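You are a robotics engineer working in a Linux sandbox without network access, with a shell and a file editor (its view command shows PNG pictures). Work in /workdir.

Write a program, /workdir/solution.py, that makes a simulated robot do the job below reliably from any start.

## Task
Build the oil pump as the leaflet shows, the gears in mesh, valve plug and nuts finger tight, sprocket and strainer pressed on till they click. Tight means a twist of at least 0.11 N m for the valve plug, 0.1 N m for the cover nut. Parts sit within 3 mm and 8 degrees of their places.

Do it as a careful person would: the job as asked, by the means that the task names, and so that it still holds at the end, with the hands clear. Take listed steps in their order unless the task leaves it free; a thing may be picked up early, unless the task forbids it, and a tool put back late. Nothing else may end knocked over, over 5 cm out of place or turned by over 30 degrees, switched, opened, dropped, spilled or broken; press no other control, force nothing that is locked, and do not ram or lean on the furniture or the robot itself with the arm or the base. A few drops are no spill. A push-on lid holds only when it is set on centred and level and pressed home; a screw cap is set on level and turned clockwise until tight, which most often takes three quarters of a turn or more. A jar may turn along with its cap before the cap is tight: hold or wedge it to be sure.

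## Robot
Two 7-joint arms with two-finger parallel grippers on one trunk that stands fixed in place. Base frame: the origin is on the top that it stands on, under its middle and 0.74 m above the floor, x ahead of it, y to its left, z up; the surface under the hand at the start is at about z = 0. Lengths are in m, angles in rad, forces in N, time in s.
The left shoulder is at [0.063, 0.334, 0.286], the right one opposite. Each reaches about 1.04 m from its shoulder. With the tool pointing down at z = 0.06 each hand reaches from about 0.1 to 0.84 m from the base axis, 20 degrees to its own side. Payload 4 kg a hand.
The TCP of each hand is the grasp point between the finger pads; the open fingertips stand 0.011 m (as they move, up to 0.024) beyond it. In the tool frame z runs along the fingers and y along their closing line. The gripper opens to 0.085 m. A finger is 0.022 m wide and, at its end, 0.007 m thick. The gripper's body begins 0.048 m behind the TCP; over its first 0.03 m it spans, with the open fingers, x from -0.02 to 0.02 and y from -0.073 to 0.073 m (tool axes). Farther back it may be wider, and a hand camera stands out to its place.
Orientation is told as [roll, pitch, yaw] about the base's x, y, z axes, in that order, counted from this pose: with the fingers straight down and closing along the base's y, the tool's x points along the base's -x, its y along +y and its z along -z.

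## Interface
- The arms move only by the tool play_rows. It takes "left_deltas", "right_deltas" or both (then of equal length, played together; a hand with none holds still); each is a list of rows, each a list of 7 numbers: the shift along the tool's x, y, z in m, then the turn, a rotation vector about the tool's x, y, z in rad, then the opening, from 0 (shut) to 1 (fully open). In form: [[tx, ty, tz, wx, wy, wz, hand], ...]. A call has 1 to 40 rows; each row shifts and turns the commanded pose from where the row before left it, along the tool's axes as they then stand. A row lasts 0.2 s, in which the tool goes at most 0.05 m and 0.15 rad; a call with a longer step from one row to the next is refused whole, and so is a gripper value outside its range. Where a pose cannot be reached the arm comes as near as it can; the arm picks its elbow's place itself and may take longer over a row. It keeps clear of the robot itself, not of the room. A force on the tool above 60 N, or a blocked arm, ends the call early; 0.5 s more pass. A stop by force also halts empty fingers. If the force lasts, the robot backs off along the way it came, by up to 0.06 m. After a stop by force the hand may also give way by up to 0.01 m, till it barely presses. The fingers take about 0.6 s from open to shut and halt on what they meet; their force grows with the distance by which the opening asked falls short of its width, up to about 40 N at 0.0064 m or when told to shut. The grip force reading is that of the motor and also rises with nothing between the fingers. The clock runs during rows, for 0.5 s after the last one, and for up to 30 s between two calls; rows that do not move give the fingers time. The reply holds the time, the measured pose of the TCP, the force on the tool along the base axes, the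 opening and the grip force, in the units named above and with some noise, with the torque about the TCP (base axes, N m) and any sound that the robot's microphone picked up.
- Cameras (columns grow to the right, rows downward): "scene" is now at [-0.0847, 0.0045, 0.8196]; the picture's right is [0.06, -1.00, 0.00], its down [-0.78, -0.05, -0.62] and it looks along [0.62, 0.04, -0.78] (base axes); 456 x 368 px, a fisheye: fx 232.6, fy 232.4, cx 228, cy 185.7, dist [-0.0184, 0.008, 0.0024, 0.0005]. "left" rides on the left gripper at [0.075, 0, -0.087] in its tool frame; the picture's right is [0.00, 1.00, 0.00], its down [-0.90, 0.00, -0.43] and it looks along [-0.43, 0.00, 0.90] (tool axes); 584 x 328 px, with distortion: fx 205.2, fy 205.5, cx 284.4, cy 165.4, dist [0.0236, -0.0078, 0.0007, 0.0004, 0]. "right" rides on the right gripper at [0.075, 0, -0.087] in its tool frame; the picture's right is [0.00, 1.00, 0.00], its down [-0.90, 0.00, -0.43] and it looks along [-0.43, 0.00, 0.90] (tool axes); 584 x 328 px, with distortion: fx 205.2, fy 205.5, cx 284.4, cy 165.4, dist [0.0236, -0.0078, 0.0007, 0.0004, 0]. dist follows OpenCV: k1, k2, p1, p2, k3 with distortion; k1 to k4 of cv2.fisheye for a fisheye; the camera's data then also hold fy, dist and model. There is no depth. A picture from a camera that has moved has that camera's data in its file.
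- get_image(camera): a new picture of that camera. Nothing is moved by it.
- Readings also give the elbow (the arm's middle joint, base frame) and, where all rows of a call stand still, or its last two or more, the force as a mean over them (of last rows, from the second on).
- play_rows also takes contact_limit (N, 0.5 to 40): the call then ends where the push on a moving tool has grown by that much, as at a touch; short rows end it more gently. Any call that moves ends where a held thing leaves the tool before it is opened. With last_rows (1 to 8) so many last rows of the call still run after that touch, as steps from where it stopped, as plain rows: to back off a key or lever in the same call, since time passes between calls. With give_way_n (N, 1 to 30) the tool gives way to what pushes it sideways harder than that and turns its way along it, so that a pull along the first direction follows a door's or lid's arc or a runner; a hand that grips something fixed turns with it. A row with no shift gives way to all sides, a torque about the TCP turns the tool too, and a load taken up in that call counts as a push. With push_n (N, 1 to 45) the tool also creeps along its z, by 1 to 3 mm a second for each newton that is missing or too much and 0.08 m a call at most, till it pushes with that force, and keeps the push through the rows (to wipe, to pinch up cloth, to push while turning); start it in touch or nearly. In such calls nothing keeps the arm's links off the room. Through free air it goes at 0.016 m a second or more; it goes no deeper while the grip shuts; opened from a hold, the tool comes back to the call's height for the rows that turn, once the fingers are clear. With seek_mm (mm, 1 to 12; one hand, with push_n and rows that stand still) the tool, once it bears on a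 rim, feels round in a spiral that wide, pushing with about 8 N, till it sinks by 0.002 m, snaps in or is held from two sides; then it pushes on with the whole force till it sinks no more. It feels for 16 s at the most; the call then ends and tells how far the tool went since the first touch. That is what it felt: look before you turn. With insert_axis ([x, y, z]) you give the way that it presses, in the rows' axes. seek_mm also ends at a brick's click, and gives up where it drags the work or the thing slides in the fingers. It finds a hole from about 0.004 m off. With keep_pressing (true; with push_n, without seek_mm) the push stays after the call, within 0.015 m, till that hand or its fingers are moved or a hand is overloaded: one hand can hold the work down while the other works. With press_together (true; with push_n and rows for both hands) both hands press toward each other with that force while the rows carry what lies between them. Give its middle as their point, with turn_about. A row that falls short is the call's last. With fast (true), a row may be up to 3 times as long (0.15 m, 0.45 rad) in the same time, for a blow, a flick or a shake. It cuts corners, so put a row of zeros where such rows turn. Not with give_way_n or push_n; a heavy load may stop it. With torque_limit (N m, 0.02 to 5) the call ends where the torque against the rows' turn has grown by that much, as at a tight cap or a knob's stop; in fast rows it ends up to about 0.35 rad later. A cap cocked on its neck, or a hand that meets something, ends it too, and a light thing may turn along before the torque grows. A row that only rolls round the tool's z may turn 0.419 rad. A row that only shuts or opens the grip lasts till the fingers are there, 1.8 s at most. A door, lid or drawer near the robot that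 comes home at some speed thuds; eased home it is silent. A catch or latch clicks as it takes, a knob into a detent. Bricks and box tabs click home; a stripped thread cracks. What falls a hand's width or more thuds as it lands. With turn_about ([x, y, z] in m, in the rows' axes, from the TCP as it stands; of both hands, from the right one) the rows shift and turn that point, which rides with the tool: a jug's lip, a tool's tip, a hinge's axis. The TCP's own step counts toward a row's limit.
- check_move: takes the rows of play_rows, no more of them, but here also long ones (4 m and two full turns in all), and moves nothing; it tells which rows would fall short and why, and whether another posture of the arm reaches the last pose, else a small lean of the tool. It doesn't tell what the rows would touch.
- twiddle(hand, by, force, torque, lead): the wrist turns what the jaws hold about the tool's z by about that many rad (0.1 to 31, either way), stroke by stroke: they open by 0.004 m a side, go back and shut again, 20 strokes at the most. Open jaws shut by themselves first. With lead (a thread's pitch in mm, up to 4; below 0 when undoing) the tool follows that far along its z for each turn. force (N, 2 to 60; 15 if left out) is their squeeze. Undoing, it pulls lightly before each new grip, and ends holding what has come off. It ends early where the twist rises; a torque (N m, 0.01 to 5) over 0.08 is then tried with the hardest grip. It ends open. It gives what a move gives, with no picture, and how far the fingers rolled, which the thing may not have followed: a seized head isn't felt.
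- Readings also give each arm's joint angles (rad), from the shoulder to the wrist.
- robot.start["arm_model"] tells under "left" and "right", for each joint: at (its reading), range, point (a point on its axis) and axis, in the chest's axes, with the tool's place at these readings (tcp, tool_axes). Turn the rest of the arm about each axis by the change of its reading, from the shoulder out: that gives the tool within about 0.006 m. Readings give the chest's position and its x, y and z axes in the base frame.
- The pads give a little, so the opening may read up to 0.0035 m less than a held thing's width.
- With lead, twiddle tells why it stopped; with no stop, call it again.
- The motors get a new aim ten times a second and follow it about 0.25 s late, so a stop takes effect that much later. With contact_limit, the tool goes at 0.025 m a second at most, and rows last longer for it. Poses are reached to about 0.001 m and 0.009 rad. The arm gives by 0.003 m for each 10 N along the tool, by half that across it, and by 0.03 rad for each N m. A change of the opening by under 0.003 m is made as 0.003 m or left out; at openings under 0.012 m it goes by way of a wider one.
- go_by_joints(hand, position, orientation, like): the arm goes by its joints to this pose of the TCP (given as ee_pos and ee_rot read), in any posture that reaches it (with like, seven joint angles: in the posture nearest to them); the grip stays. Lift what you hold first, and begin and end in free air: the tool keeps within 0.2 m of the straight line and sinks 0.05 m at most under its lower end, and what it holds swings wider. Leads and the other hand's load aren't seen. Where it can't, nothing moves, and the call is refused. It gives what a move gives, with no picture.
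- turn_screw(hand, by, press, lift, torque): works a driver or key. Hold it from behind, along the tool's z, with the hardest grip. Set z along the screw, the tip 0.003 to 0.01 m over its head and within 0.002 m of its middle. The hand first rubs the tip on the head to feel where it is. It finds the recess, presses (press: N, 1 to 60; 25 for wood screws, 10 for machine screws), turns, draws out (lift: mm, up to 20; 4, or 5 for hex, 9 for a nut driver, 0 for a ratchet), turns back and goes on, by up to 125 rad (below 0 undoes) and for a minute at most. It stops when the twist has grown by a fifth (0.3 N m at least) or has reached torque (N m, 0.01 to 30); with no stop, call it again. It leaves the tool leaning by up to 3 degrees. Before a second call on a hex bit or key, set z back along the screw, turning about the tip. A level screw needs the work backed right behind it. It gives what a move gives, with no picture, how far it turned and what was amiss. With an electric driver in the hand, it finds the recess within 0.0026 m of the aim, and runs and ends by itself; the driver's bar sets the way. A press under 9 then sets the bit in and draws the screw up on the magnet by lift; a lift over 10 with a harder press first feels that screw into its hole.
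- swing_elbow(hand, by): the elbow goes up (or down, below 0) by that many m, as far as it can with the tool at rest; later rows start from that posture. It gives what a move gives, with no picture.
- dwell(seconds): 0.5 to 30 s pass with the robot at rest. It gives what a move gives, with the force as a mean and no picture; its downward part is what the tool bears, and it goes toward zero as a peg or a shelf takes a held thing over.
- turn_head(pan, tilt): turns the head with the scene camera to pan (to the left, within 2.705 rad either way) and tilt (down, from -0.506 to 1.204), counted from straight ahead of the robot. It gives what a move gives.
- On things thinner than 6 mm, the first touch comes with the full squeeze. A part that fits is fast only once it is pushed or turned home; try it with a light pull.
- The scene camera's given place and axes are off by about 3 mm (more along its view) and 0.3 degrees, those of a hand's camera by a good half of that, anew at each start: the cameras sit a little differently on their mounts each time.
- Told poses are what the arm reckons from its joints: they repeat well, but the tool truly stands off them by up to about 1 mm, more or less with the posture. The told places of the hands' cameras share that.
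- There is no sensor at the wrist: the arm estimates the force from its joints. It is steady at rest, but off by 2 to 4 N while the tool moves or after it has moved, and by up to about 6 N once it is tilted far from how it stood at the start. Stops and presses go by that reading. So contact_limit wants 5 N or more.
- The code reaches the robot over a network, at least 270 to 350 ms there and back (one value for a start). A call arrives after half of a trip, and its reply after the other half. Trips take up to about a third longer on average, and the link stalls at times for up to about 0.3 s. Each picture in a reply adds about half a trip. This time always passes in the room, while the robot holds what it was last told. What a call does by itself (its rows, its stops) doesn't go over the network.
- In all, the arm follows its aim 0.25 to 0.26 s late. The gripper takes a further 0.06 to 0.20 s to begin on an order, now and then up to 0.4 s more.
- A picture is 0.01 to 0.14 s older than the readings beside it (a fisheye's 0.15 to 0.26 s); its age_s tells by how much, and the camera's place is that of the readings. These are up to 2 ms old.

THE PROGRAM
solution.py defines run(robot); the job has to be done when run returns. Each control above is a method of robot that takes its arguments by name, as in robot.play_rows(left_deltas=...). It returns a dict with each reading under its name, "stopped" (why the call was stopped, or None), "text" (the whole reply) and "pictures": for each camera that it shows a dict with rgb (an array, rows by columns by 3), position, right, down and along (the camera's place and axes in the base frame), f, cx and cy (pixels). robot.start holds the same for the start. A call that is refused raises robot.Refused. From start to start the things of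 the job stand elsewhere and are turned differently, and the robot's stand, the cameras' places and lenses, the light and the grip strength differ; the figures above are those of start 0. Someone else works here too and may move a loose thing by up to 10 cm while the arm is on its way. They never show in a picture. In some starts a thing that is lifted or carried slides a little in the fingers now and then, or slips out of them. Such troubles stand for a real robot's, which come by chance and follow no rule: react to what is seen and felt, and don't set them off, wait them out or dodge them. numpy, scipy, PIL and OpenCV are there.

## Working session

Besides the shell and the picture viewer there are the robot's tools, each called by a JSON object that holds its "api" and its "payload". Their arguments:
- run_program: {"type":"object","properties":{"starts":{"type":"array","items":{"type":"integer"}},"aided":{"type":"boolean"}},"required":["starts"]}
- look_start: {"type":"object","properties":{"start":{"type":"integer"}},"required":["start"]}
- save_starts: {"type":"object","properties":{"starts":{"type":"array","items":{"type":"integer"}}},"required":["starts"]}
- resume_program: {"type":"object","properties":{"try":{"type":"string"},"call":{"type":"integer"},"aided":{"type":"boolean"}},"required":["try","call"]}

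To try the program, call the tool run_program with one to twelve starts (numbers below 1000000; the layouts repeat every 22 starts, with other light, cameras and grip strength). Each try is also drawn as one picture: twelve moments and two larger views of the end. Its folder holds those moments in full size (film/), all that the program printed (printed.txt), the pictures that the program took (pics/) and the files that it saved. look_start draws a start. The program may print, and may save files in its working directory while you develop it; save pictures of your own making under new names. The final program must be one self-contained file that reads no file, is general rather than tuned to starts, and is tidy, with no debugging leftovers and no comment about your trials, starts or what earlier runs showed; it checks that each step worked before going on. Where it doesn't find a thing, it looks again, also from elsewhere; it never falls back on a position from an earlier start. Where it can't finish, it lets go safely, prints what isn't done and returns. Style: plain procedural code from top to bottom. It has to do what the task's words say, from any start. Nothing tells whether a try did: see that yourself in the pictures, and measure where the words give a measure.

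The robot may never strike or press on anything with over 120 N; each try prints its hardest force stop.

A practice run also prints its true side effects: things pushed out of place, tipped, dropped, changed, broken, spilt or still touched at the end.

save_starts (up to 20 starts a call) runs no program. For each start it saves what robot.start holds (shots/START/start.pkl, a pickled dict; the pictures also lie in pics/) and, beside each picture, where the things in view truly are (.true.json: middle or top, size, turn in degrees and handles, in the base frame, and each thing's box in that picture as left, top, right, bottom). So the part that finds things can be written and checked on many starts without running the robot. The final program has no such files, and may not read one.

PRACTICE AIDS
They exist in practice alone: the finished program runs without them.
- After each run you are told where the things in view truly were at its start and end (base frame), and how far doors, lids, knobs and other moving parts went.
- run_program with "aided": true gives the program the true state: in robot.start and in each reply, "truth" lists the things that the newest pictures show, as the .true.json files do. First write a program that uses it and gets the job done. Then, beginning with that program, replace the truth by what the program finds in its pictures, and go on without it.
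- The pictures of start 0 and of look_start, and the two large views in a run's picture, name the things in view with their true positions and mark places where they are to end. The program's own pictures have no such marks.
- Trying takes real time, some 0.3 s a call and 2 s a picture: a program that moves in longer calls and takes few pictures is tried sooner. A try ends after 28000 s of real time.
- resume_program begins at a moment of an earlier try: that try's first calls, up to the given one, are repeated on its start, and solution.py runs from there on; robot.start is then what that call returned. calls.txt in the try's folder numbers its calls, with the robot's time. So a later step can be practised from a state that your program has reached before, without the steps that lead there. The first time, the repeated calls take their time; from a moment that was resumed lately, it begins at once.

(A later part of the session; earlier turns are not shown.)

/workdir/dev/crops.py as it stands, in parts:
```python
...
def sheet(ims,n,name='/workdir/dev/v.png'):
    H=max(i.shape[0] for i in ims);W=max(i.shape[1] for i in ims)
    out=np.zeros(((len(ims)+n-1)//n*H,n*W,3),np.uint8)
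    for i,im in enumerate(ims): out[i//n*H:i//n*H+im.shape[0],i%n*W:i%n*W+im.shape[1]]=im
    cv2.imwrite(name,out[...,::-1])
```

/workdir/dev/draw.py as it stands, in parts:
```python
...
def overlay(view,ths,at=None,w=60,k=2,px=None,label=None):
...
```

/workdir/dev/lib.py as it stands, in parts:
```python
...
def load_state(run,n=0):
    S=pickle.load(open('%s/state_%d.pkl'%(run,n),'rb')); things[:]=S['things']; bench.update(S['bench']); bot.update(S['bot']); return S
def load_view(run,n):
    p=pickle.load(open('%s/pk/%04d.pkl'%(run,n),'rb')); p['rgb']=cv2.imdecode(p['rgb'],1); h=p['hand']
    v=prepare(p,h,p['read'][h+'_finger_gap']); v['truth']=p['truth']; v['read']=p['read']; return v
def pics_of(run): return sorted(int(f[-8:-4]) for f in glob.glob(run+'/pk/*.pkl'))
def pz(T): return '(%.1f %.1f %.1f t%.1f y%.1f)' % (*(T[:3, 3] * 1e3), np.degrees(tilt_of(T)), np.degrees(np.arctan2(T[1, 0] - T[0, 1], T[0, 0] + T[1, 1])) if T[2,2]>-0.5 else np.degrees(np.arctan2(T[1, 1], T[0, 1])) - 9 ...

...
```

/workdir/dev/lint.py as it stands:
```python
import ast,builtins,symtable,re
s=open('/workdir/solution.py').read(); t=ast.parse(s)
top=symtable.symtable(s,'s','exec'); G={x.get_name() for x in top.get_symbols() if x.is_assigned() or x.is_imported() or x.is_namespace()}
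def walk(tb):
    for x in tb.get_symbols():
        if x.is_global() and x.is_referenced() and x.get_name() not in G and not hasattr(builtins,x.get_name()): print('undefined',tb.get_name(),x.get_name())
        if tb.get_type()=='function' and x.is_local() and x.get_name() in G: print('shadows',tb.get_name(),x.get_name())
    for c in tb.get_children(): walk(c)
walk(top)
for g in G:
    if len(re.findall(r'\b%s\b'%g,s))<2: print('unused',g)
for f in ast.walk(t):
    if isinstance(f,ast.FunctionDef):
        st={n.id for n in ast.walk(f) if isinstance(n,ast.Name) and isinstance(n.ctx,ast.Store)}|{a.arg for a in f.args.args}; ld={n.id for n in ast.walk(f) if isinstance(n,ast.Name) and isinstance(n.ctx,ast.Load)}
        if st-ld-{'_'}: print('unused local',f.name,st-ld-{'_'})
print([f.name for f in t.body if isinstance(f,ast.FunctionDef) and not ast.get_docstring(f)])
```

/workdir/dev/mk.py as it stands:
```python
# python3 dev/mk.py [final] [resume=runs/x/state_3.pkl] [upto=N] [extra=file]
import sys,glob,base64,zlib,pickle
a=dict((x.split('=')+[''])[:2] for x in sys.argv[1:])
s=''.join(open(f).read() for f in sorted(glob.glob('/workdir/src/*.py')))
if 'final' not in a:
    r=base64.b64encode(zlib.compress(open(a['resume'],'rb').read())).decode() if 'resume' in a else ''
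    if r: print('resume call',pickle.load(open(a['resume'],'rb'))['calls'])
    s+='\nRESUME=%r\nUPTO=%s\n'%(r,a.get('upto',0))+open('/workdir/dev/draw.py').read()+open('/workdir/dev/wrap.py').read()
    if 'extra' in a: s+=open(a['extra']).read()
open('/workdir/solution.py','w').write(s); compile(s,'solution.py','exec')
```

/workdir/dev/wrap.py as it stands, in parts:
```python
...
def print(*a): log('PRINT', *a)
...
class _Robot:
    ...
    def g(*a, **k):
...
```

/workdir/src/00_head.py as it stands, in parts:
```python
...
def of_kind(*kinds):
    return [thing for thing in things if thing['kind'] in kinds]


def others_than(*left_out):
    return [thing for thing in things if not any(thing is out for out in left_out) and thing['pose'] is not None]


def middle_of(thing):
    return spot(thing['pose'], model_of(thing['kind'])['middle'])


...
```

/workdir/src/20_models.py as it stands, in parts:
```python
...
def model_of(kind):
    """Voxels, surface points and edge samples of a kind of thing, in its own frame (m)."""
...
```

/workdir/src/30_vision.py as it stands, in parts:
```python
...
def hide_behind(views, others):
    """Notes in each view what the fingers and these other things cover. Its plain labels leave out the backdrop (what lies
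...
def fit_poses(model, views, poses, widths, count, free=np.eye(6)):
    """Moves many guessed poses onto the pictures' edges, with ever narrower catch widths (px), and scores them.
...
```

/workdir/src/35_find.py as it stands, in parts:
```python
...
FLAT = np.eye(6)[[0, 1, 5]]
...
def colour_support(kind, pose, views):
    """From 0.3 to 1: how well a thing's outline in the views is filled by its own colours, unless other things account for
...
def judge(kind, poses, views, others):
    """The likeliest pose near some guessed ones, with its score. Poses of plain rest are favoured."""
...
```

```bash
cd /workdir; grep -n "TIGHT" dev/wrap.py; grep -n "def follow_route" -B2 -A16 dev/wrap.py; awk '$1>=120 && $1<=560' runs/036_start201/log.txt | grep -v "\. picture\|play_rows\|go_by_joints\|> travel\|< travel" | cut -c1-190 | head -120
```

```text
107:        if max(seen[:8]) < 0.012: log('TIGHT route', np.round(max(seen), 4), pz(goal))
99-_route_room = route_room
100-_follow_route = follow_route
101:def follow_route(hand, goal, like=UNBENT):
102-    seen = []
103-    def rr(h, stops, l): r = _route_room(h, stops, l); seen.append(r); return r
104-    globals()['route_room'] = rr
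105-    try: return _follow_route(hand, goal, like)
106-    finally:
107-        if max(seen[:8]) < 0.012: log('TIGHT route', np.round(max(seen), 4), pz(goal))
108-_trace('survey', after=_after_survey); _trace('inspect', after=_after_inspect); _trace('look', after=_keep, enter=False)
109-for _n in ('note_grip', 'has_slid'): _trace(_n, before=lambda t, *a, **k: dict(t), after=_after_grip, enter=False)
110-_trace('height_in_pump', after=_after_height); _trace('fit_part', after=_after_fit)
111-_run = run
112-def run(robot):
113-    global survey
114-    try:
115-        if RESUME:
116-            S = pickle.loads(zlib.decompress(base64.b64decode(RESUME))); _D['calls'] = S['calls']
117-            def survey():
 120  289.0       . play_r l 1r [0.  0.  6.5]  (180.6 14.5 120.2 t179.8 y-243.3) gap 25.5 F [ 0.2  0.3 -0.1]  
 122  290.9       . play_r l 1r [ 0.  0. 15.]  (181.2 14.8 105.1 t179.8 y-243.2) gap 25.5 F [-0.4 -0.9  0.3]  
 123  293.0       . play_r l 2r [-0.  0. 30.] {'contact_limit': 7} (180.0 15.0 74.7 t179.8 y-243.3) gap 25.5 F [ 0.7 -0.3 -1. ]  
 124  294.6       . play_r l 2r [-0.  0.  0.]  (180.5 15.3 74.7 t179.8 y-243.2) gap 11.7 F [ 0.6 -0.4 -0.7]  
 125  294.6     < note_grip drive gear(180.9 14.8 0.0 t0.0 y-3.2) s0.56 {} = None [0.1s]
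 125  294.6         in_hand (0.6 0.0 74.7 t180.0 y-240.0) -> (0.5 0.2 74.6 t180.0 y-239.9) shown (0.3 0.5 74.5 t180.0 y-239.8)  true-est [-0.1  1.2  0.2] tilt 0/0
 126  297.0       . play_r l 4r [ -0.   0. -40.]  (180.7 15.1 115.4 t179.8 y-243.2) gap 11.7 F [-0.3  0.2 -2.2]  
 126  297.0    < grasp = None [0.5s]
 126  297.0   < fetch = left [3.0s]
 126  297.0   > insert left <9> 0.0240 0.0070 0.0005
 126  297.0    > aim left <9> 0.0240 0.0005
 127  298.8       . play_r l 3r [ -0.    0.  -61.7]  (181.2 14.7 177.1 t179.8 y-243.2) gap 0.0 F [ 0.3 -0.3 -0.9] STOP  3 : the held thing left the tool heard: thud | stopped in row 3 (left 
 127  298.8  PRINT Trying again: the drive gear slipped out of the fingers.
 127  298.8  > fit_part drive gear (-15.5000, 0, 17) 0.0240 0.0070 0.0005
 127  298.8   > hunt drive gear
 127  298.8    > inspect [0.1812 0.0147 0.    ]
 128  299.9        . play_r l 4r [-84.9   3.    7.1]  (172.5 29.2 176.2 t179.7 y-242.7) gap 0.0 F [ 0.1 -0.2 -0.5] STOP  1 : the held thing left the tool stopped in row 1 (left hand): the he
 129  301.8        . play_r l 2r [-0.  0. -0.]  (172.5 29.5 176.0 t179.8 y-242.7) gap 85.2 F [ 0.3 -0.2 -0.6]  
 131  304.9        . play_r l 8r [ 62.9 -90.2   4.5]  (281.9 43.8 154.5 t151.4 y-210.2) gap 85.2 F [ 0.7  1.2 -0.4]  
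 133  308.6        . play_r l 11r [ 59.9  72.8 -32.7]  (256.6 -57.4 153.7 t151.3 y89.8) gap 85.2 F [ 1.6  0.  -0.6]  
 134  308.6     < look [0.1812 0.0147 0.    ] None 0.1700 ((-0.0100, 0.0750), (-0.0100, -0.0750), (-0.0850, 0)) = <3> [0.4s]
 134  308.6     < candidates_on_housing drive gear <3> = () [0.0s]
 134  308.6    < inspect = <3> [2.5s]
 134  308.6        near gear block(257.2 102.9 0.0 t0.0 y90.0) s0.70  true-est [-0.2  0.1 -0. ] tilt 0/0
 134  308.6        near drive gear(152.3 67.7 18.0 t90.6 y-2.5) s0.42  true-est [0.1 0.9 0.7] tilt 90/91
 134  308.6        missing ['nut']
 134  308.6    > inspect [0.1729 0.0981 0.0173]
 135  315.1        . go_by_ l   (242.9 69.0 113.4 t180.0 y59.9) gap 85.2 F [1.5 0.2 0.3]  
 137  318.9        . go_by_ l   (246.4 140.9 112.3 t179.8 y29.9) gap 85.2 F [ 1.5 -0.2 -0.4]  
 139  322.6        . play_r l 11r [ 102.9 -102.6    0.6]  (144.0 28.1 111.8 t179.7 y-29.9) gap 85.2 F [ 1.6 -1.  -0.2]  
 140  322.6     < look [0.1729 0.0981 0.0173] None 0.0950 ((-0.0100, 0.0750), (-0.0100, -0.0750), (-0.0850, 0)) = <3> [0.4s]
 140  322.6     < candidates_on_housing drive gear <3> = () [0.0s]
 140  322.6    < inspect = <3> [2.6s]
 140  322.6        near gear block(257.2 102.9 0.0 t0.0 y90.0) s0.70  true-est [-0.2  0.1 -0. ] tilt 0/0
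 140  322.6        near drive gear(154.0 65.9 18.1 t90.1 y-7.2) s0.35  true-est [-0.3  1.8  0.2] tilt 90/90
 140  322.6        missing ['nut']
 140  322.6    > inspect [ 0.287  -0.1624  0.055 ]
 141  327.1        . play_r l 3r [ -0.    0.  -58.6]  (143.9 28.4 170.7 t179.8 y-29.7) gap 85.2 F [ 0.7  0.  -0.2]  
 142  330.1        . go_by_ l   (361.0 -119.9 170.3 t180.0 y29.9) gap 85.2 F [ 0.7  0.7 -0.7]  
 143  331.2        . play_r l 1r [-0.   0.  20.9]  (360.6 -119.6 150.9 t179.9 y29.9) gap 85.2 F [-0.5 -0.6  0.4]  
 145  333.7        . play_r l 5r [75. 75.  0.]  (257.5 -92.1 150.3 t179.8 y29.9) gap 85.2 F [ 0.5  0.  -0.5]  
 147  337.0        . go_by_ l   (333.0 -221.9 149.2 t180.0 y29.9) gap 84.9 F [ 0.6  0.2 -0.8]  
 149  342.8        . go_by_ l   (346.9 -115.9 150.0 t179.9 y-239.9) gap 85.2 F [ 1.1  0.  -0.9]  
 151  347.4        . go_by_ l   (281.5 -78.7 143.2 t151.6 y-149.8) gap 85.2 F [-0.6  0.6 -1.3]  
 153  351.5        . go_by_ l   (211.6 -125.9 143.1 t151.3 y-89.9) gap 85.2 F [-0.5 -0.8 -0.6]  
 154  351.5     < look [ 0.287  -0.1624  0.055 ] None 0.0950 <6> = <6> [0.8s]
 154  351.5     < candidates_on_housing drive gear <6> = (drive gear(320.0 -231.0 64.3 t76.9 y-87.3) s0.08) [6.8s]
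 154  351.5         on housing drive gear(320.0 -231.0 64.3 t76.9 y-87.3) s0.08  true-est [-153.   294.9  -55. ] tilt 90/77
 154  351.5    < inspect = <6> [11.6s]
 154  351.5        near pump(287.0 -162.4 0.0 t0.0 y-90.2) s0.44 
 154  351.5        near spindle(287.2 -177.7 15.6 t0.0 y28.1) s0.61  true-est [-0.2  0.7  1. ] tilt 0/0
 154  351.5        near idler gear(287.3 -178.1 29.0 t0.0 y84.0) s0.59  true-est [-0.3  0.7 -1. ] tilt 0/0
 154  351.5        missing ['drive gear', 'nut']
 154  351.5    > sweep 0.3000
 155  373.2       . go_by_ l   (299.6 287.1 185.4 t179.7 y-269.8) gap 85.2 F [ 1.3  0.3 -0.6]  
 157  375.6       . play_r l 4r [96.  0.  0.]  (299.5 191.6 185.3 t179.9 y-269.9) gap 85.2 F [ 0.5  0.1 -0.4]  
 159  378.6       . play_r l 4r [96. -0. -0.]  (300.6 95.7 185.1 t180.0 y-269.8) gap 85.2 F [0.1 0.9 0.5]  
 161  380.9       . play_r l 4r [96.  0.  0.]  (300.3 0.2 185.0 t179.8 y-269.8) gap 85.2 F [ 1.3 -0.3 -0.1]  
 163  383.4       . play_r l 4r [96.  0.  0.]  (300.3 -95.6 185.2 t179.9 y-269.8) gap 85.2 F [ 1.7  0.9 -0.3]  
 165  385.7       . play_r l 4r [96. -0. -0.]  (300.0 -191.8 185.0 t179.9 y-269.8) gap 85.2 F [ 0.9  0.5 -0.2]  
 167  389.9       . go_by_ l   (476.1 177.6 770.7 t127.7 y-200.0) gap 85.2 F [-1.1 -0.4  0.7]  
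 168  398.0       . go_by_ r   (300.3 -611.9 184.8 t179.8 y-90.3) gap 84.9 F [0.7 2.3 1.4]  
 170  400.3       . play_r r 4r [96.  0. -0.]  (299.7 -515.6 185.1 t179.7 y-89.8) gap 84.9 F [-0.8  3.5  0.7]  
 172  402.6       . play_r r 4r [96.  0.  0.]  (299.8 -420.5 184.9 t179.7 y-89.8) gap 84.9 F [0.8 1.8 2. ]  
 174  404.9       . play_r r 4r [96.  0. -0.]  (299.5 -324.2 184.6 t179.8 y-89.9) gap 84.9 F [-0.8  1.9  1.2]  
 176  408.4       . go_by_ r   (300.3 -228.6 185.0 t180.0 y-89.9) gap 84.9 F [0.  0.7 0.8]  
 178  410.8       . play_r r 4r [96.  0.  0.]  (299.3 -132.2 184.9 t179.9 y-89.9) gap 84.9 F [0.1 2.6 1.7]  
 179  410.8    < sweep = <12> [1.3s]
 179  410.8    < candidates_on_housing drive gear <12> = () [0.0s]
 179  410.8    < candidates_on_housing drive gear <12> = () [0.0s]
 179  410.8    < candidates_on_housing drive gear <12> = () [0.0s]
 179  410.8    > sweep 0.2000
 180  435.9       . go_by_ r   (200.1 -612.0 185.3 t179.9 y-89.9) gap 84.9 F [0.8 1.1 2. ]  
 182  438.1       . play_r r 4r [96.  0. -0.]  (199.6 -515.6 184.4 t179.9 y-89.9) gap 84.9 F [0.  1.4 1.6]  
 184  440.5       . play_r r 4r [96.  0.  0.]  (199.3 -420.5 184.7 t179.8 y-89.8) gap 84.9 F [0.8 3.5 2.6]  
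 186  445.9       . go_by_ r   (200.0 -228.3 185.2 t179.8 y-89.9) gap 84.9 F [0.2 2.9 0.8]  
 188  448.2       . play_r r 4r [96.  0.  0.]  (199.5 -132.2 184.8 t179.8 y-89.9) gap 84.9 F [1.  1.6 3.1]  
 190  454.2       . go_by_ r   (502.3 -330.2 770.9 t127.9 y-180.1) gap 84.9 F [-3.2  3.8  2.4]  
 191  459.3       . go_by_ l   (200.2 94.8 184.8 t179.9 y-269.8) gap 85.2 F [ 0.6 -0.5  0.1]  
 193  461.8       . play_r l 4r [96. -0.  0.]  (200.2 -1.3 184.8 t179.8 y-269.8) gap 85.2 F [ 0.1 -0.3 -0.3]  
 195  464.8       . play_r l 4r [96. -0.  0.]  (200.3 -96.0 185.3 t179.9 y-269.7) gap 85.2 F [0.8 0.3 0.8]  
 197  467.1       . play_r l 4r [96. -0. -0.]  (200.4 -192.1 184.7 t179.7 y-269.8) gap 85.2 F [ 0.6 -0.1 -0.5]  
 198  467.1    < sweep = <9> [1.0s]
 198  467.1    < candidates_on_housing drive gear <9> = () [0.1s]
 198  467.1    < candidates_on_housing drive gear <9> = () [0.0s]
 198  467.1    < candidates_on_housing drive gear <9> = () [0.0s]
 198  467.1    > sweep 0.4250
 199  483.1       . go_by_ l   (425.6 288.0 184.8 t180.0 y-269.8) gap 85.2 F [ 0.3 -0.4 -0.4]  
 201  485.4       . play_r l 4r [96.  0.  0.]  (425.1 191.6 185.3 t179.9 y-269.8) gap 85.2 F [ 0.3 -0.1 -0.6]  
 203  487.7       . play_r l 4r [96. -0. -0.]  (425.2 95.4 184.8 t179.8 y-269.9) gap 84.9 F [ 0.3  0.7 -1. ]  
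 205  490.0       . play_r l 4r [96.  0.  0.]  (425.0 -0.8 184.9 t179.8 y-269.9) gap 85.2 F [ 1.2 -0.3 -0.1]  
 207  492.5       . play_r l 4r [96.  0.  0.]  (424.7 -96.7 184.5 t179.9 y-269.9) gap 85.2 F [ 1.1 -1.  -1.7]  
 209  494.8       . play_r l 4r [96. -0. -0.]  (425.5 -192.5 185.0 t179.8 y-269.8) gap 85.2 F [ 1.2  0.4 -0.7]  
 211  498.6       . go_by_ l   (476.5 179.5 771.2 t127.9 y-199.9) gap 85.2 F [-2.1 -0.8  0.8]  
 212  506.1       . go_by_ r   (425.2 -613.0 185.0 t179.7 y-90.0) gap 84.9 F [-0.5  0.8  0.6]  
 214  508.4       . play_r r 4r [96.  0. -0.]  (424.6 -516.1 184.8 t179.7 y-90.0) gap 84.9 F [-1.8  0.7  2.5]  
 216  510.6       . play_r r 4r [96.  0.  0.]  (424.8 -420.8 184.8 t179.7 y-90.0) gap 84.9 F [-2.   1.4  1. ]  
 218  512.9       . play_r r 4r [96.  0. -0.]  (424.9 -323.9 184.9 t179.7 y-90.0) gap 84.9 F [-0.8  1.2  1.9]  
 220  515.2       . play_r r 4r [96. -0.  0.]  (424.6 -228.4 184.6 t179.7 y-90.0) gap 84.9 F [-1.   2.4  2.6]  
 222  517.6       . play_r r 4r [96.  0.  0.]  (424.9 -132.1 184.3 t179.7 y-90.0) gap 84.9 F [0.2 1.5 1.3]  
 223  517.6    < sweep = <12> [1.3s]
 223  517.6    < candidates_on_housing drive gear <12> = () [0.0s]
 223  517.6    < candidates_on_housing drive gear <12> = () [0.0s]
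 223  517.6    < candidates_on_housing drive gear <12> = () [0.0s]
 223  517.6    > inspect [ 0.2373 -0.0822  0.01  ]
 224  529.1        . play_r r 6r [  40.3 -112.7   80. ]  (312.0 -92.2 105.3 t179.8 y-90.0) gap 84.9 F [-1.7  2.5  1.2]  
 226  532.2        . play_r r 7r [   0. -150.    0.]  (161.8 -92.9 105.3 t179.9 y-90.0) gap 84.9 F [-0.6  1.8  2.2]  
 228  533.9        . play_r r 1r [ 0.  0. -8.]  (162.6 -92.2 113.1 t179.9 y-90.0) gap 84.9 F [-1.4  1.7  1. ]  
 229  537.1        . go_by_ r   (190.7 -13.3 116.7 t151.6 y-119.9) gap 84.9 F [0.4 0.7 0.5]  
 230  538.1        . play_r r 1r [ 6.7  0.  12.3]  (190.7 -13.0 103.0 t151.5 y-119.8) gap 84.9 F [0.  1.3 2. ]  
 231  538.1     < look [ 0.2373 -0.0822  0.01  ] None 0.0950 ((-0.0100, 0.0750), (-0.0100, -0.0750), (-0.0850, 0)) = <3> [0.4s]
 231  538.1     < candidates_on_housing drive gear <3> = () [0.0s]
 231  538.1    < inspect = <3> [1.4s]
 231  538.1        near pump(287.0 -162.4 0.0 t0.0 y-90.2) s0.44 
 231  538.1        missing ['drive gear']
 231  538.1    > inspect [ 0.3373 -0.0825  0.01  ]
 232  542.5        . play_r r 8r [ 58.2  79.  -15.4]  (291.5 -23.1 104.6 t179.9 y-150.2) gap 84.9 F [-1.9  2.9  1.8]  
 234  545.4        . play_r r 7r [ -0. 150.   0.]  (366.2 -152.8 105.0 t180.0 y-150.2) gap 84.9 F [0.6 3.9 1.1]  
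 236  547.1        . play_r r 1r [-0. -0. -8.]  (365.7 -152.4 113.2 t179.9 y-150.1) gap 84.9 F [0.5 2.9 0.5]  
 237  550.2        . go_by_ r   (373.9 -7.2 117.0 t151.3 y-179.8) gap 84.9 F [ 3.2  2.6 -0.4]  
```

```bash
cd /workdir; awk '$1>=320 && $1<=345' runs/036_start201/log.txt | cut -c1-170 | head -40; echo ...; awk '$1>=400 && $1<=445' runs/036_start201/log.txt | grep -v "\. picture" | cut -c1-210 | head -70
```

```text
 320  690.7        . play_r r 5r [ 75. -75.   0.]  (449.8 118.0 103.7 t179.7 y-150.1) gap 84.9 F [1.5 2.7 2.3]  
 321  690.7        . picture right
 322  693.4        . play_r r 6r [ -6. 138.   0.]  (485.7 -16.7 103.7 t179.8 y-180.0) gap 84.9 F [1.  3.6 0.2]  
 323  693.4        . picture right
 323  693.4     < look [0.4962 0.0579 0.0091] None 0.0950 ((-0.0100, 0.0750), (-0.0100, -0.0750), (-0.0850, 0)) = <3> [0.3s]
 323  693.4     < candidates_on_housing drive gear <3> = () [0.0s]
 323  693.4    < inspect = <3> [1.9s]
 323  693.4        near rest(394.7 77.5 0.0 t0.0 y96.6) s0.38  true-est [-0.7  0.5 -0.2] tilt 0/0
 323  693.4        near gasket(394.2 77.7 16.3 t0.0 y96.7) s0.81  true-est [-0.2  0.3 -0.3] tilt 0/0
 323  693.4        missing ['drive gear']
 323  693.4    > inspect [-0.02  0.09  0.  ]
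 324  696.8        . play_r r 1r [ 0.   0.  -8.9]  (485.7 -17.5 112.8 t179.9 y-179.8) gap 84.9 F [-0.4  2.1  1. ]  
 325  700.2        . go_by_ r   (502.2 -330.0 772.0 t127.7 y-180.0) gap 84.9 F [-4.   1.7  3.1]  
 326  704.6        . go_by_ l   (299.5 120.4 330.6 t179.8 y-220.1) gap 85.2 F [-0.3 -0.9 -1.4]  
 327  704.6      REFUSED go_by_joints it found no way there; nothing moved
 328  708.3        . go_by_ l   (99.7 33.5 311.1 t180.0 y-245.0) gap 85.2 F [ 0.2 -0.4 -0.1]  
 329  708.3      REFUSED go_by_joints it found no way there; nothing moved
 330  708.3      REFUSED go_by_joints it found no way there; nothing moved
 331  711.9        . go_by_ l   (47.4 32.2 305.7 t179.8 y-251.2) gap 85.2 F [ 1.5 -0.5 -0.7]  
 332  711.9      REFUSED go_by_joints it found no way there; nothing moved
 333  713.3        . play_r l 1r [ 0. -0.  0.] {'contact_limit': 10} (47.6 32.2 305.7 t179.9 y-251.2) gap 85.2 F [ 1.5 -0.5 -0.7]  
 334  716.0        . go_by_ l   (300.2 120.0 330.5 t180.0 y-220.0) gap 85.2 F [ 0.7 -0.2 -0.5]  
 334  716.0      TIGHT route -0.054 (-95.0 100.0 99.0 t180.0 y90.0)
 335  717.9        . go_by_ l   (300.4 120.1 330.5 t179.9 y-220.0) gap 85.2 F [ 0.6 -0.1 -0.5]  
 336  723.0        . go_by_ l   (-79.6 136.8 170.6 t179.8 y60.0) gap 85.2 F [0.1 0.1 0.2]  
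 336  723.0      TIGHT route -0.0387 (-80.0 136.2 139.0 t180.0 y60.0)
 337  724.2        . play_r l 2r [ 0.   0.  31.9]  (-79.7 136.7 139.2 t179.7 y60.0) gap 85.2 F [-0.6 -1.1 -0.7]  
 338  724.2        . picture left
 339  727.3        . go_by_ l   (-56.2 165.2 117.2 t151.4 y0.1) gap 85.2 F [-1.7 -1.2 -1. ]  
 340  728.3        . play_r l 1r [ 6.7  0.  12.2]  (-56.8 165.1 103.0 t151.4 y0.2) gap 85.2 F [-0.6  0.1  0.8]  
 341  728.3        . picture left
 342  730.4        . play_r l 1r [ -6.7   0.  -12.2]  (-56.2 165.2 117.5 t151.5 y0.3) gap 85.2 F [-1.5 -0.5 -2. ]  
 343  735.0        . go_by_ l   (50.4 136.7 116.9 t151.2 y-209.9) gap 85.2 F [ 0.2  2.4 -0.9]  
 343  735.0      TIGHT route -0.0652 (49.3 136.6 102.9 t151.4 y-210.0)
 344  736.0        . play_r l 1r [ 6.7  0.  12.2]  (49.2 137.0 103.7 t151.1 y-210.2) gap 85.2 F [ 1.3  0.6 -1.7]  
 345  736.0        . picture left
 345  736.0     < look [-0.02  0.09  0.  ] None 0.0950 ((-0.0100, 0.0750), (-0.0100, -0.0750), (-0.0850, 0)) = <3> [1.6s]
 345  736.0     < candidates_on_housing drive gear <3> = () [0.0s]
 345  736.0    < inspect = <3> [2.5s]
 345  736.0        missing ['drive gear']
...
 400  868.9        . go_by_ r   (502.8 -329.6 771.7 t127.7 y-179.8) gap 84.9 F [-4.8  2.7  2.7]  
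 401  874.2        . go_by_ l   (248.6 107.6 113.4 t179.8 y-269.9) gap 85.2 F [ 0.3  0.1 -0.6]  
 403  879.6        . go_by_ l   (183.7 22.2 113.4 t179.7 y0.2) gap 85.2 F [ 0.1  0.6 -1.1]  
 405  883.0        . play_r l 6r [-86.6  99.8   0.1]  (247.1 139.8 113.0 t179.7 y30.0) gap 85.2 F [-0.5  0.9 -0.9]  
 406  883.0     < look [0.1733 0.0972 0.0178] left 0.0950 ((-0.0100, 0.0750), (-0.0100, -0.0750), (-0.0850, 0)) = <3> [0.5s]
 406  883.0     < candidates_on_housing drive gear <3> = () [0.0s]
 406  883.0    < inspect = <3> [2.0s]
 406  883.0        near gear block(257.2 102.9 0.0 t0.0 y90.0) s0.70  true-est [-0.2  0.1 -0. ] tilt 0/0
 406  883.0        near drive gear(152.6 67.0 17.7 t90.1 y-4.1) s0.42  true-est [0.4 1.2 0.6] tilt 90/90
 406  883.0        missing []
 406  883.0    < is_doubtful drive gear(152.6 67.0 17.7 t90.1 y-4.1) s0.42 = False [0.0s]
 406  883.0    < load_on drive gear(152.6 67.0 17.7 t90.1 y-4.1) s0.42 = None [0.0s]
 406  883.0    < plan_direct drive gear(152.6 67.0 17.7 t90.1 y-4.1) s0.42 <9> = plan[left c3.14 w11.8 gap25.8 (-3.6 -15.3 75.3 t134.2 y-103.3)] [0.2s]
 406  883.0    > grasp drive gear(152.6 67.0 17.7 t90.1 y-4.1) s0.42 plan[left c3.14 w11.8 gap25.8 (-3.6 -15.3 75.3 t134.2 y-103.3)] <3>
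 407  887.1       . play_r l 2r [ 0. -0.  0.]  (247.1 139.8 113.0 t179.7 y30.0) gap 26.4 F [-0.5  0.9 -0.8]  
 408  888.2       . play_r l 1r [  0.   -0.  -13.5]  (247.2 139.3 126.8 t179.8 y30.0) gap 26.4 F [-0.4  0.3 -1.9]  
 409  896.6       . go_by_ l   (220.9 149.9 131.1 t133.6 y-122.6) gap 26.4 F [-0.1  0.7 -0.6]  
 410  900.1       . play_r l 3r [45.6 17.5 46.8] {'contact_limit': 10} (220.0 150.2 63.9 t133.6 y-122.6) gap 26.4 F [ 0.5  1.8 -0.3]  
 412  902.2       . play_r l 1r [ 0.6  0.3 15. ]  (212.9 142.8 53.2 t133.2 y-122.6) gap 26.4 F [ 0.   0.3 -0.3]  
 413  904.3       . play_r l 2r [ 0.  0. 30.] {'contact_limit': 7} (196.3 128.4 32.7 t133.2 y-122.7) gap 26.4 F [0.4 0.7 0.6]  
 414  905.9       . play_r l 2r [0. 0. 0.]  (196.5 128.5 32.8 t133.2 y-122.6) gap 11.7 F [0.4 1.1 0.6]  
 415  905.9     < note_grip drive gear(152.7 66.9 18.4 t90.8 y-4.1) s0.42 {} = None [0.1s]
 415  905.9         in_hand (-43.1 0.0 63.8 t134.0 y-108.8) -> (-43.1 0.1 63.8 t134.0 y-109.0) shown (-43.2 1.0 63.7 t134.0 y-111.3)  true-est [0.3 1.3 0.3] tilt 90/91
 416  908.3       . play_r l 4r [-27.3 -10.4 -27.3]  (196.5 128.1 72.3 t133.4 y-122.7) gap 11.7 F [ 1.1  2.  -1. ]  
 416  908.3    < grasp = None [0.5s]
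 416  908.3   < fetch = left [2.9s]
 416  908.3   > insert left <9> 0.0240 0.0070 0.0005
 416  908.3    > aim left <9> 0.0240 0.0005
 417  911.2       . play_r l 10r [-163.7  -62.1 -163.8]  (196.3 128.5 313.1 t133.2 y-122.6) gap 11.7 F [-0.7  2.1 -1.4]  
 418  911.2     REFUSED go_by_joints it found no way there; nothing moved
 419  917.2       . go_by_ l   (617.6 142.2 354.8 t128.8 y-178.1) gap 11.7 F [-1.6  0.  -1.7]  
 420  917.2     REFUSED go_by_joints it found no way there; nothing moved
 421  917.2     REFUSED go_by_joints it found no way there; nothing moved
 422  920.1       . go_by_ l   (618.6 17.4 420.0 t115.7 y138.0) gap 11.7 F [-2.8  0.4 -0.4]  
 423  923.1       . go_by_ l   (538.7 -101.1 442.9 t112.4 y122.3) gap 11.7 F [-2.4  0.7 -1.3]  
 424  926.6       . go_by_ l   (291.6 -131.9 355.8 t134.2 y72.3) gap 11.7 F [-1.7  0.4 -1.3]  
 425  936.6       . play_r l 10r [-163.2    0.   157.8] {'contact_limit': 10} (292.0 -131.4 128.8 t134.1 y72.4) gap 11.7 F [-1.3 -0.2 -2.4]  
 426  936.6     < has_slid drive gear(152.7 66.9 18.4 t90.8 y-4.1) s0.42 {} = False [0.0s]
 426  936.6         in_hand (-43.1 0.1 63.8 t134.0 y-109.0) -> (-43.1 0.1 63.8 t134.0 y-109.0) shown (-43.2 1.0 63.7 t134.0 y-111.3)  true-est [ 0.1  1.5 -1.2] tilt 2/0
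 426  936.6    < aim = (287.2 -146.2 17.0 t0.0 y175.8) [0.3s]
 427  938.5      . play_r l 1r [-4.1  0.1  3. ]  (291.8 -131.4 123.9 t134.1 y72.4) gap 11.7 F [-0.2  0.5 -1.8]  
 428  940.1      . play_r l 2r [-21.9  -0.   21.2] {'contact_limit': 7} (291.8 -131.6 116.8 t134.2 y72.4) gap 11.7 F [-0.6  1.2 -2.4] STOP  2 : the force  
 428  940.1    > feel_in left drive gear(287.2 -146.6 53.3 t0.3 y175.8) s0.42 (287.2 -146.2 17.0 t0.0 y175.8)
 429  943.0       . play_r l 10r [0.1 5.3 0.1] {'push_n': 5, 'insert_axis': [-0.717, 0.003, 0.697]} (286.9 -131.0 116.6 t134.0 y-267.5) gap 11.7 F [-2.1 -1.4  2.9]  
 430  945.9       . play_r l 10r [ 0.1 -5.3  0.2] {'push_n': 5, 'insert_axis': [-0.719, 0.002, 0.695]} (291.5 -131.5 116.5 t134.0 y72.4) gap 11.7 F [-2.9  1.2  3. ]  
 431  948.7       . play_r l 10r [-0.  -5.3 -0. ] {'push_n': 5, 'insert_axis': [-0.719, -0.003, 0.695]} (296.5 -133.7 116.4 t134.0 y52.7) gap 11.7 F [-2.2  1.2  4.4]  
 432  951.6       . play_r l 10r [0.1 5.4 0.1] {'push_n': 5, 'insert_axis': [-0.719, -0.008, 0.695]} (292.1 -131.2 116.4 t134.2 y72.1) gap 11.7 F [-0.3 -0.1  3.4]  
 433  968.6       . play_r l 3r [0. 0. 0.] {'seek_mm': 4, 'push_n': 8, 'insert_axis': [-0.717, 0.001, 0.697]} (292.5 -135.2 114.5 t133.4 y68.9) gap 12.0 F [-2.3 -2.5  3.9]  the left tool went since the first to
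 433  968.6    < feel_in = None [0.0s]
 434  970.0      . play_r l 1r [-15.9  -0.1  15. ] {'contact_limit': 7} (291.8 -133.7 114.5 t133.7 y68.9) gap 12.0 F [-2.5  0.9 -1.5] STOP  1 : the force  
 434  970.0    > feel_in left drive gear(287.2 -146.6 53.3 t0.3 y175.8) s0.42 (287.2 -146.2 17.0 t0.0 y175.8)
 435  972.9       . play_r l 10r [0.1 4.6 0.1] {'push_n': 5, 'insert_axis': [-0.723, -0.008, 0.691]} (287.9 -133.8 114.2 t133.5 y89.1) gap 11.7 F [-2.4 -1.   2.8]  
 436  975.9       . play_r l 11r [ 0.2 -4.3  0.2] {'push_n': 5, 'insert_axis': [-0.726, -0.001, 0.688]} (292.3 -134.1 114.1 t133.6 y69.0) gap 11.7 F [-1.6  0.3  3.1]  
 437  979.0       . play_r l 11r [ 0.2 -4.5  0.1] {'push_n': 5, 'insert_axis': [-0.724, -0.006, 0.689]} (296.3 -136.1 114.0 t134.0 y49.1) gap 11.7 F [-1.1  0.6  4.3]  
 438  981.8       . play_r l 10r [-0.   4.7  0. ] {'push_n': 5, 'insert_axis': [-0.719, -0.008, 0.695]} (292.0 -133.6 113.9 t133.5 y69.1) gap 11.7 F [ 0.2 -0.9  1. ]  
 439  998.9       . play_r l 3r [0. 0. 0.] {'seek_mm': 4, 'push_n': 8, 'insert_axis': [-0.726, -0.005, 0.688]} (291.8 -133.0 113.4 t133.1 y66.8) gap 12.0 F [-0.5 -2.6  4. ]  the left tool went since the first t
 439  998.9    < feel_in = None [0.0s]
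 440 1000.0      . play_r l 1r [ 10.7   0.1 -10. ]  (291.7 -132.1 125.2 t133.7 y67.3) gap 12.0 F [-0.8  0.9 -2.9]  
 440 1000.0    > aim left <9> 0.0240 0.0005
 441 1001.0       . play_r l 1r [-0.6  0.3 -1. ] {'contact_limit': 10} (292.0 -131.2 125.1 t134.7 y72.5) gap 12.0 F [-0.6 -0.1 -3.3]  
 442 1001.0     < has_slid drive gear(287.2 -146.6 53.3 t0.3 y175.8) s0.42 {} = False [0.0s]
 442 1001.0         in_hand (-43.1 0.1 63.8 t134.0 y-109.0) -> (-43.1 0.1 63.8 t134.0 y-109.0) shown (-43.2 1.0 63.7 t134.0 y-111.3)  true-est [2.2 4.8 1.6] tilt 13/1
 442 1001.0    < aim = (287.2 -146.5 17.0 t0.0 y175.8) [0.2s]
 443 1002.8      . play_r l 1r [-3.9  0.   3.2]  (291.8 -130.3 120.3 t134.5 y72.4) gap 12.0 F [-1.5 -0.2 -2.2]  
 444 1004.3      . play_r l 2r [-21.9  -0.   21.2] {'contact_limit': 7} (291.3 -131.0 114.7 t134.5 y72.3) gap 12.0 F [-1.1 -1.3 -1.5] STOP  1 : the force  
 444 1004.3    > feel_in left drive gear(287.7 -145.7 50.2 t0.6 y175.8) s0.42 (287.2 -146.5 17.0 t0.0 y175.8)
 445 1007.4       . play_r l 11r [0.3 5.5 0.2] {'push_n': 5, 'insert_axis': [-0.713, 0.005, 0.701]} (287.5 -130.5 114.5 t134.5 y-267.3) gap 12.0 F [-1.3 -2.2  4.1]  
```

```bash
cd /workdir; awk '$1>=40 && $1<=235' runs/036_start200/log.txt | grep -v "\. picture\|\. play_r\|\. go_by\|< look\|candidates_on\|< inspect" | cut -c1-170 | head -70; awk '$1>=775 && $1<=812' runs/036_start200/log.txt | grep "twiddl\|screw\|height_in" | cut -c1-260
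```

```text
  45  112.2  < survey = None [47.5s]
  45  112.2      found column(0.0 0.0 0.0 t0.0 y0.0) s0.00
  45  112.2      found column(60.0 332.0 0.0 t0.0 y0.0) s0.00
  45  112.2      found column(60.0 -332.0 0.0 t0.0 y0.0) s0.00
  45  112.2      found pump(187.0 137.6 0.0 t0.0 y-90.1) s0.28
  45  112.2      found leaflet(471.3 129.4 134.0 t60.0 y-3.3) s0.30
  45  112.2      found gear block(157.1 402.4 0.0 t0.0 y90.0) s0.64
  45  112.2      found valve block(161.6 -127.9 0.0 t0.0 y89.8) s0.59
  45  112.2      found rest(291.5 -90.4 0.0 t0.0 y57.9) s0.48
  45  112.2      found rest(300.1 346.6 0.0 t0.0 y93.7) s0.35
  45  112.2      found spindle(352.6 144.2 -0.5 t0.0 y30.4) s0.52
  45  112.2      found idler gear(299.9 296.5 7.9 t29.5 y15.5) s0.55
  45  112.2      found drive gear(276.2 576.6 0.0 t0.0 y37.0) s0.50
  45  112.2      found piston(65.3 174.6 -1.0 t0.0 y2.5) s0.74
  45  112.2      found spring(177.5 19.6 9.7 t0.0 y-29.4) s0.55
  45  112.2      found plug(70.0 34.9 -0.5 t0.0 y15.6) s0.48
  45  112.2      found gasket(302.9 331.2 24.2 t28.7 y91.7) s0.60
  45  112.2      found cover(320.5 -177.0 8.9 t9.4 y-45.0) s0.53
  45  112.2      found nut(156.1 211.2 10.7 t0.0 y-39.9) s0.55
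  45  112.2      found nut(22.9 -148.6 0.0 t0.0 y53.2) s0.47
  45  112.2      found nut(0.5 -79.3 0.0 t0.0 y50.0) s0.40
  45  112.2      found nut(162.5 -122.6 12.2 t0.0 y82.8) s0.25
  45  112.2      found sprocket(254.3 -57.4 8.3 t26.6 y-7.2) s0.29
  45  112.2      found strainer(27.5 411.5 7.5 t71.1 y-2.3) s0.56
  45  112.2      mount {'left': array([ 0.0011,  0.0014, -0.0029, -0.0041,  0.0019, -0.0007]), 'right': array([ 0.0002,  0.0013, -0.0003, -0.0006,  0.    , -0.0007])} {'l
  45  112.2  > fit_part spindle (15.5000, 0, 16.5000) 0.0120 0.0070 0.0015
  45  112.2   > fetch spindle <24>
  45  112.2    < plan_direct spindle(352.6 144.2 -0.5 t0.0 y30.4) s0.52 <24> = plan[right c1.17 w11.8 gap25.8 (0.0 0.0 60.9 t180.0 y-130.6)] [0.5s]
  45  112.2    > inspect [0.3526 0.1442 0.0219] right
  54  161.7        near pump(187.0 137.6 0.0 t0.0 y-90.1) s0.28 
  54  161.7        near spindle(353.3 146.5 -0.7 t4.2 y17.8) s0.33  true-est [-0.6 -0.   1.4] tilt 0/4
  54  161.7        missing []
  54  161.7     > sweep 0.3000
  82  212.8     < sweep = <12> [1.5s]
  82  212.8    < is_doubtful spindle(230.4 105.2 14.2 t84.0 y66.3) s0.37 = True [3.4s]
  82  212.8    < plan_direct spindle(230.4 105.2 14.2 t84.0 y66.3) s0.37 <24> = None [0.5s]
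  82  212.8    > inspect [0.2311 0.1274 0.0165] None
  96  238.7        near pump(187.0 137.6 0.0 t0.0 y-90.1) s0.28 
  96  238.7        near spindle(230.9 151.4 13.4 t89.8 y-41.9) s0.27  true-est [121.2  16.    9.5] tilt 0/90
  96  238.7        missing []
  96  238.7     > sweep 0.3000
 122  284.5     < sweep = <12> [1.4s]
 122  284.5    < is_doubtful spindle(352.1 144.3 -0.5 t0.0 y17.4) s0.46 = True [3.3s]
 122  284.5    < plan_direct spindle(352.1 144.3 -0.5 t0.0 y17.4) s0.46 <24> = plan[right c0.95 w11.8 gap25.8 (0.0 0.0 60.9 t180.0 y-135.3)] [0.3s]
 122  284.5    > inspect [0.3521 0.1443 0.0219] right
 129  297.8        near pump(187.0 137.6 0.0 t0.0 y-90.1) s0.28 
 129  297.8        near spindle(352.2 143.5 -0.5 t0.0 y14.5) s0.39  true-est [-0.2  1.5  1.1] tilt 0/0
 129  297.8        missing []
 129  297.8    < is_doubtful spindle(352.2 143.5 -0.5 t0.0 y14.5) s0.39 = False [0.0s]
 129  297.8    < load_on spindle(352.2 143.5 -0.5 t0.0 y14.5) s0.39 = None [0.0s]
 129  297.8    < plan_direct spindle(352.2 143.5 -0.5 t0.0 y14.5) s0.39 <24> = plan[right c1.04 w11.8 gap25.8 (0.0 0.0 60.9 t180.0 y-150.0)] [0.3s]
 129  297.8    > grasp spindle(352.2 143.5 -0.5 t0.0 y14.5) s0.39 plan[right c1.04 w11.8 gap25.8 (0.0 0.0 60.9 t180.0 y-150.0)] <3>
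 138  312.5     < note_grip spindle(352.2 143.6 -0.5 t0.0 y14.5) s0.39 {} = None [0.1s]
 138  312.5         in_hand (-0.5 0.0 60.7 t179.9 y-150.0) -> (-0.5 -0.0 60.7 t179.9 y-150.0) shown (-0.2 -0.4 60.9 t179.9 y-150.0)  true-est [0.8 0.3 1.1] tilt 1/0
 139  314.8    < grasp = None [0.5s]
 139  314.8   < fetch = right [12.8s]
 139  314.8   > insert right <24> 0.0120 0.0070 0.0015
 139  314.8    > aim right <24> 0.0120 0.0015
 143  321.4     < has_slid spindle(352.2 143.6 -0.5 t0.0 y14.5) s0.39 {} = False [0.0s]
 143  321.4         in_hand (-0.5 -0.0 60.7 t179.9 y-150.0) -> (-0.5 -0.0 60.7 t179.9 y-150.0) shown (-0.2 -0.4 60.9 t179.9 y-150.0)  true-est [0.1 0.8 0.3] tilt 1/0
 143  321.4    < aim = (186.8 122.2 16.5 t0.0 y45.0) [0.2s]
 145  324.6   < insert = (186.8 122.2 16.5 t0.0 y45.0) [0.2s]
 145  324.6   > let_go right spindle(186.9 122.3 40.3 t0.2 y45.0) s0.39
 147  327.3   < let_go = None [0.0s]
 147  327.3   > height_in_pump spindle(187.5 121.8 17.5 t0.3 y45.0) s0.39 (186.8 122.2 16.5 t0.0 y45.0) right
 154  337.4   < height_in_pump = -0.0016 [0.6s]
 154  337.4        spindle(186.1 122.1 14.9 t0.0 y52.1) s0.44  true-est [0.9 0.9 1.7] tilt 0/0
 154  337.4  < fit_part = None [13.6s]
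 154  337.4  PRINT The spindle is in place.
 154  337.4  > fit_part idler gear (15.5000, 0, 28.5000) 0.0330 0.0180 0.0115
 787 2201.3   > screw_tight right nut(158.2 99.0 82.6 t0.3 y29.7) s0.66 (157.2 100.3 63.3 t0.0 y29.8)
 788 2262.7      . twiddl r  {'by': 31, 'force': 15, 'torque': 0.2, 'lead': 1.25} (157.9 100.3 96.8 t179.3 y79.4) gap 19.9 F [-0.8  0.8 -0.6]  fingers rolled: 15.882
 789 2333.0      . twiddl r  {'by': 31, 'force': 15, 'torque': 0.2, 'lead': 1.25} (157.6 99.7 94.0 t179.0 y69.0) gap 19.9 F [-0.3  0.3  1.7]  fingers rolled: 15.882
 790 2358.8      . twiddl r  {'by': 31, 'force': 15, 'torque': 0.2, 'lead': 1.25} (158.8 100.7 96.4 t179.3 y-184.5) gap 0.0 F [-0.2  0.2  1.4] STOP the grip shut on nothing fingers rolled: 2.077
 792 2361.7   < screw_tight = False [0.1s]
 792 2361.7   > height_in_pump nut(159.4 100.4 68.1 t0.6 y-64.5) s0.66 (157.2 100.3 63.3 t0.0 y29.8) right
 799 2374.2   < height_in_pump = 0.0003 [0.6s]
 803 2380.9   > screw_tight right nut(158.1 99.8 63.6 t0.0 y54.9) s0.57 (157.2 100.3 63.3 t0.0 y29.8)
 804 2392.4      . twiddl r  {'by': 31, 'force': 15, 'torque': 0.2, 'lead': 1.25} (158.3 100.0 91.4 t179.9 y-68.7) gap 19.9 F [0.8 1.2 0.5] STOP the twist at the wrist rose to the torque asked for fingers rolled: 0.035
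 805 2403.6      . twiddl r  {'by': 3, 'force': 15, 'torque': 0.2, 'lead': 1.25} (158.2 100.2 91.4 t179.9 y-70.6) gap 19.9 F [-1.   0.9  0. ] STOP the twist at the wrist rose to the torque asked for fingers rolled: 0.035
 807 2406.0   < screw_tight = True [0.0s]
 807 2406.0   > height_in_pump nut(158.2 100.2 63.5 t0.1 y49.4) s0.57 (157.2 100.3 63.3 t0.0 y29.8) right
```

```bash
cd /workdir; cat > dev/t37.py <<'E'
exec(open('/workdir/dev/lib.py').read())
run='runs/036_start200'; load_state(run); S=of_kind('spindle')[0]
ims=[]
for lo,hi in ((45,54),(122,129)):
    V=[load_view(run,n) for n in pics_of(run) if lo<n<=hi]
    hide_behind(V,others_than(S)); g=judge('spindle',S['pose'][None],V,others_than(S))
    print(pz(g['pose']),g['score'],colour_support('spindle',g['pose'],V),fit_poses(model_of('spindle'),V,g['pose'][None],(1,),250,FLAT)[1])
    for v in V:
        ims.append(overlay(v,[g],at=middle_of(g),w=50,k=3.5))
        print(colour_support('spindle',g['pose'],[v]))
sheet(ims,3)
E
python3 dev/t37.py
```

```text
(352.9 146.7 -0.9 t4.3 y45.4) 0.3082179515835012 (np.float64(0.957288412893972), np.float64(3.0)) [0.3405]
(1, np.float64(1.0))
(np.float64(0.8700614777478304), np.float64(1.0))
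(np.float64(0.7531783949245106), np.float64(1.0))
(352.3 143.3 -0.5 t0.0 y14.4) 0.39734661388876014 (np.float64(0.9155711989248951), np.float64(3.0)) [0.3685]
(np.float64(0.9705400076779451), np.float64(1.0))
(np.float64(0.851606308330189), np.float64(1.0))
(np.float64(0.8126452445983887), np.float64(1.0))
```

View /workdir/dev/v.png

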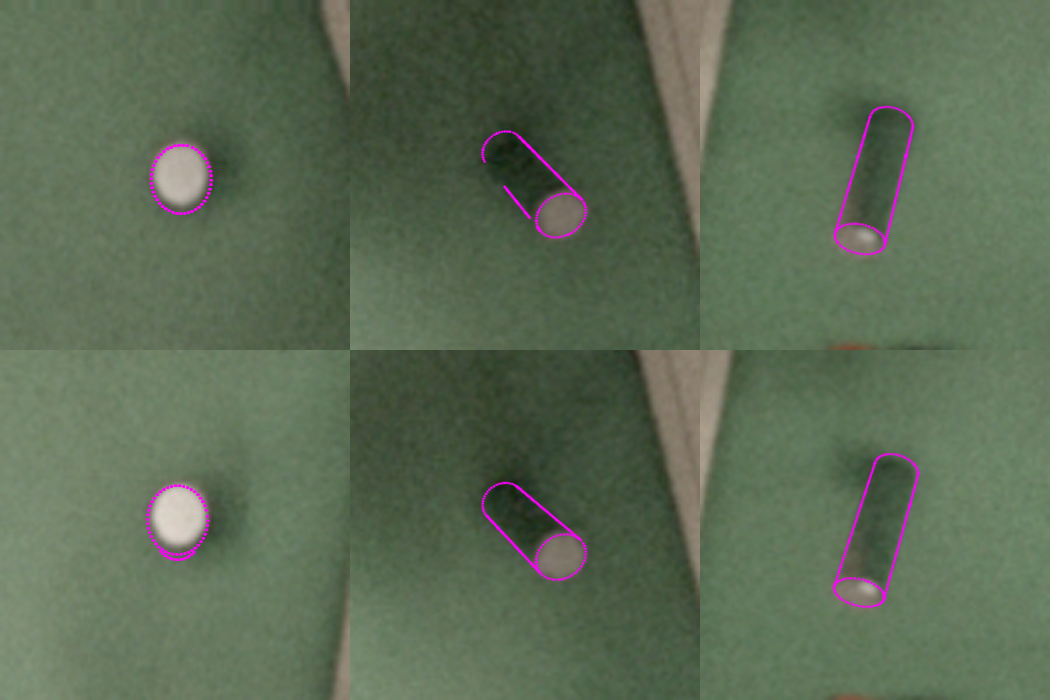

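```bash
cd /workdir; python3 dev/mk.py final; cp solution.py old/final_ctx10_b.py; python3 dev/lint.py | grep -v "^shadows\|^\[" ; awk 'length>130' solution.py | wc -l; grep -c "truth" solution.py; md5sum solution.py
```

```text
unused run
unused local hide_behind {'explained'}
0
0
2a276f734247fdef84fec352972408fb  solution.py
```

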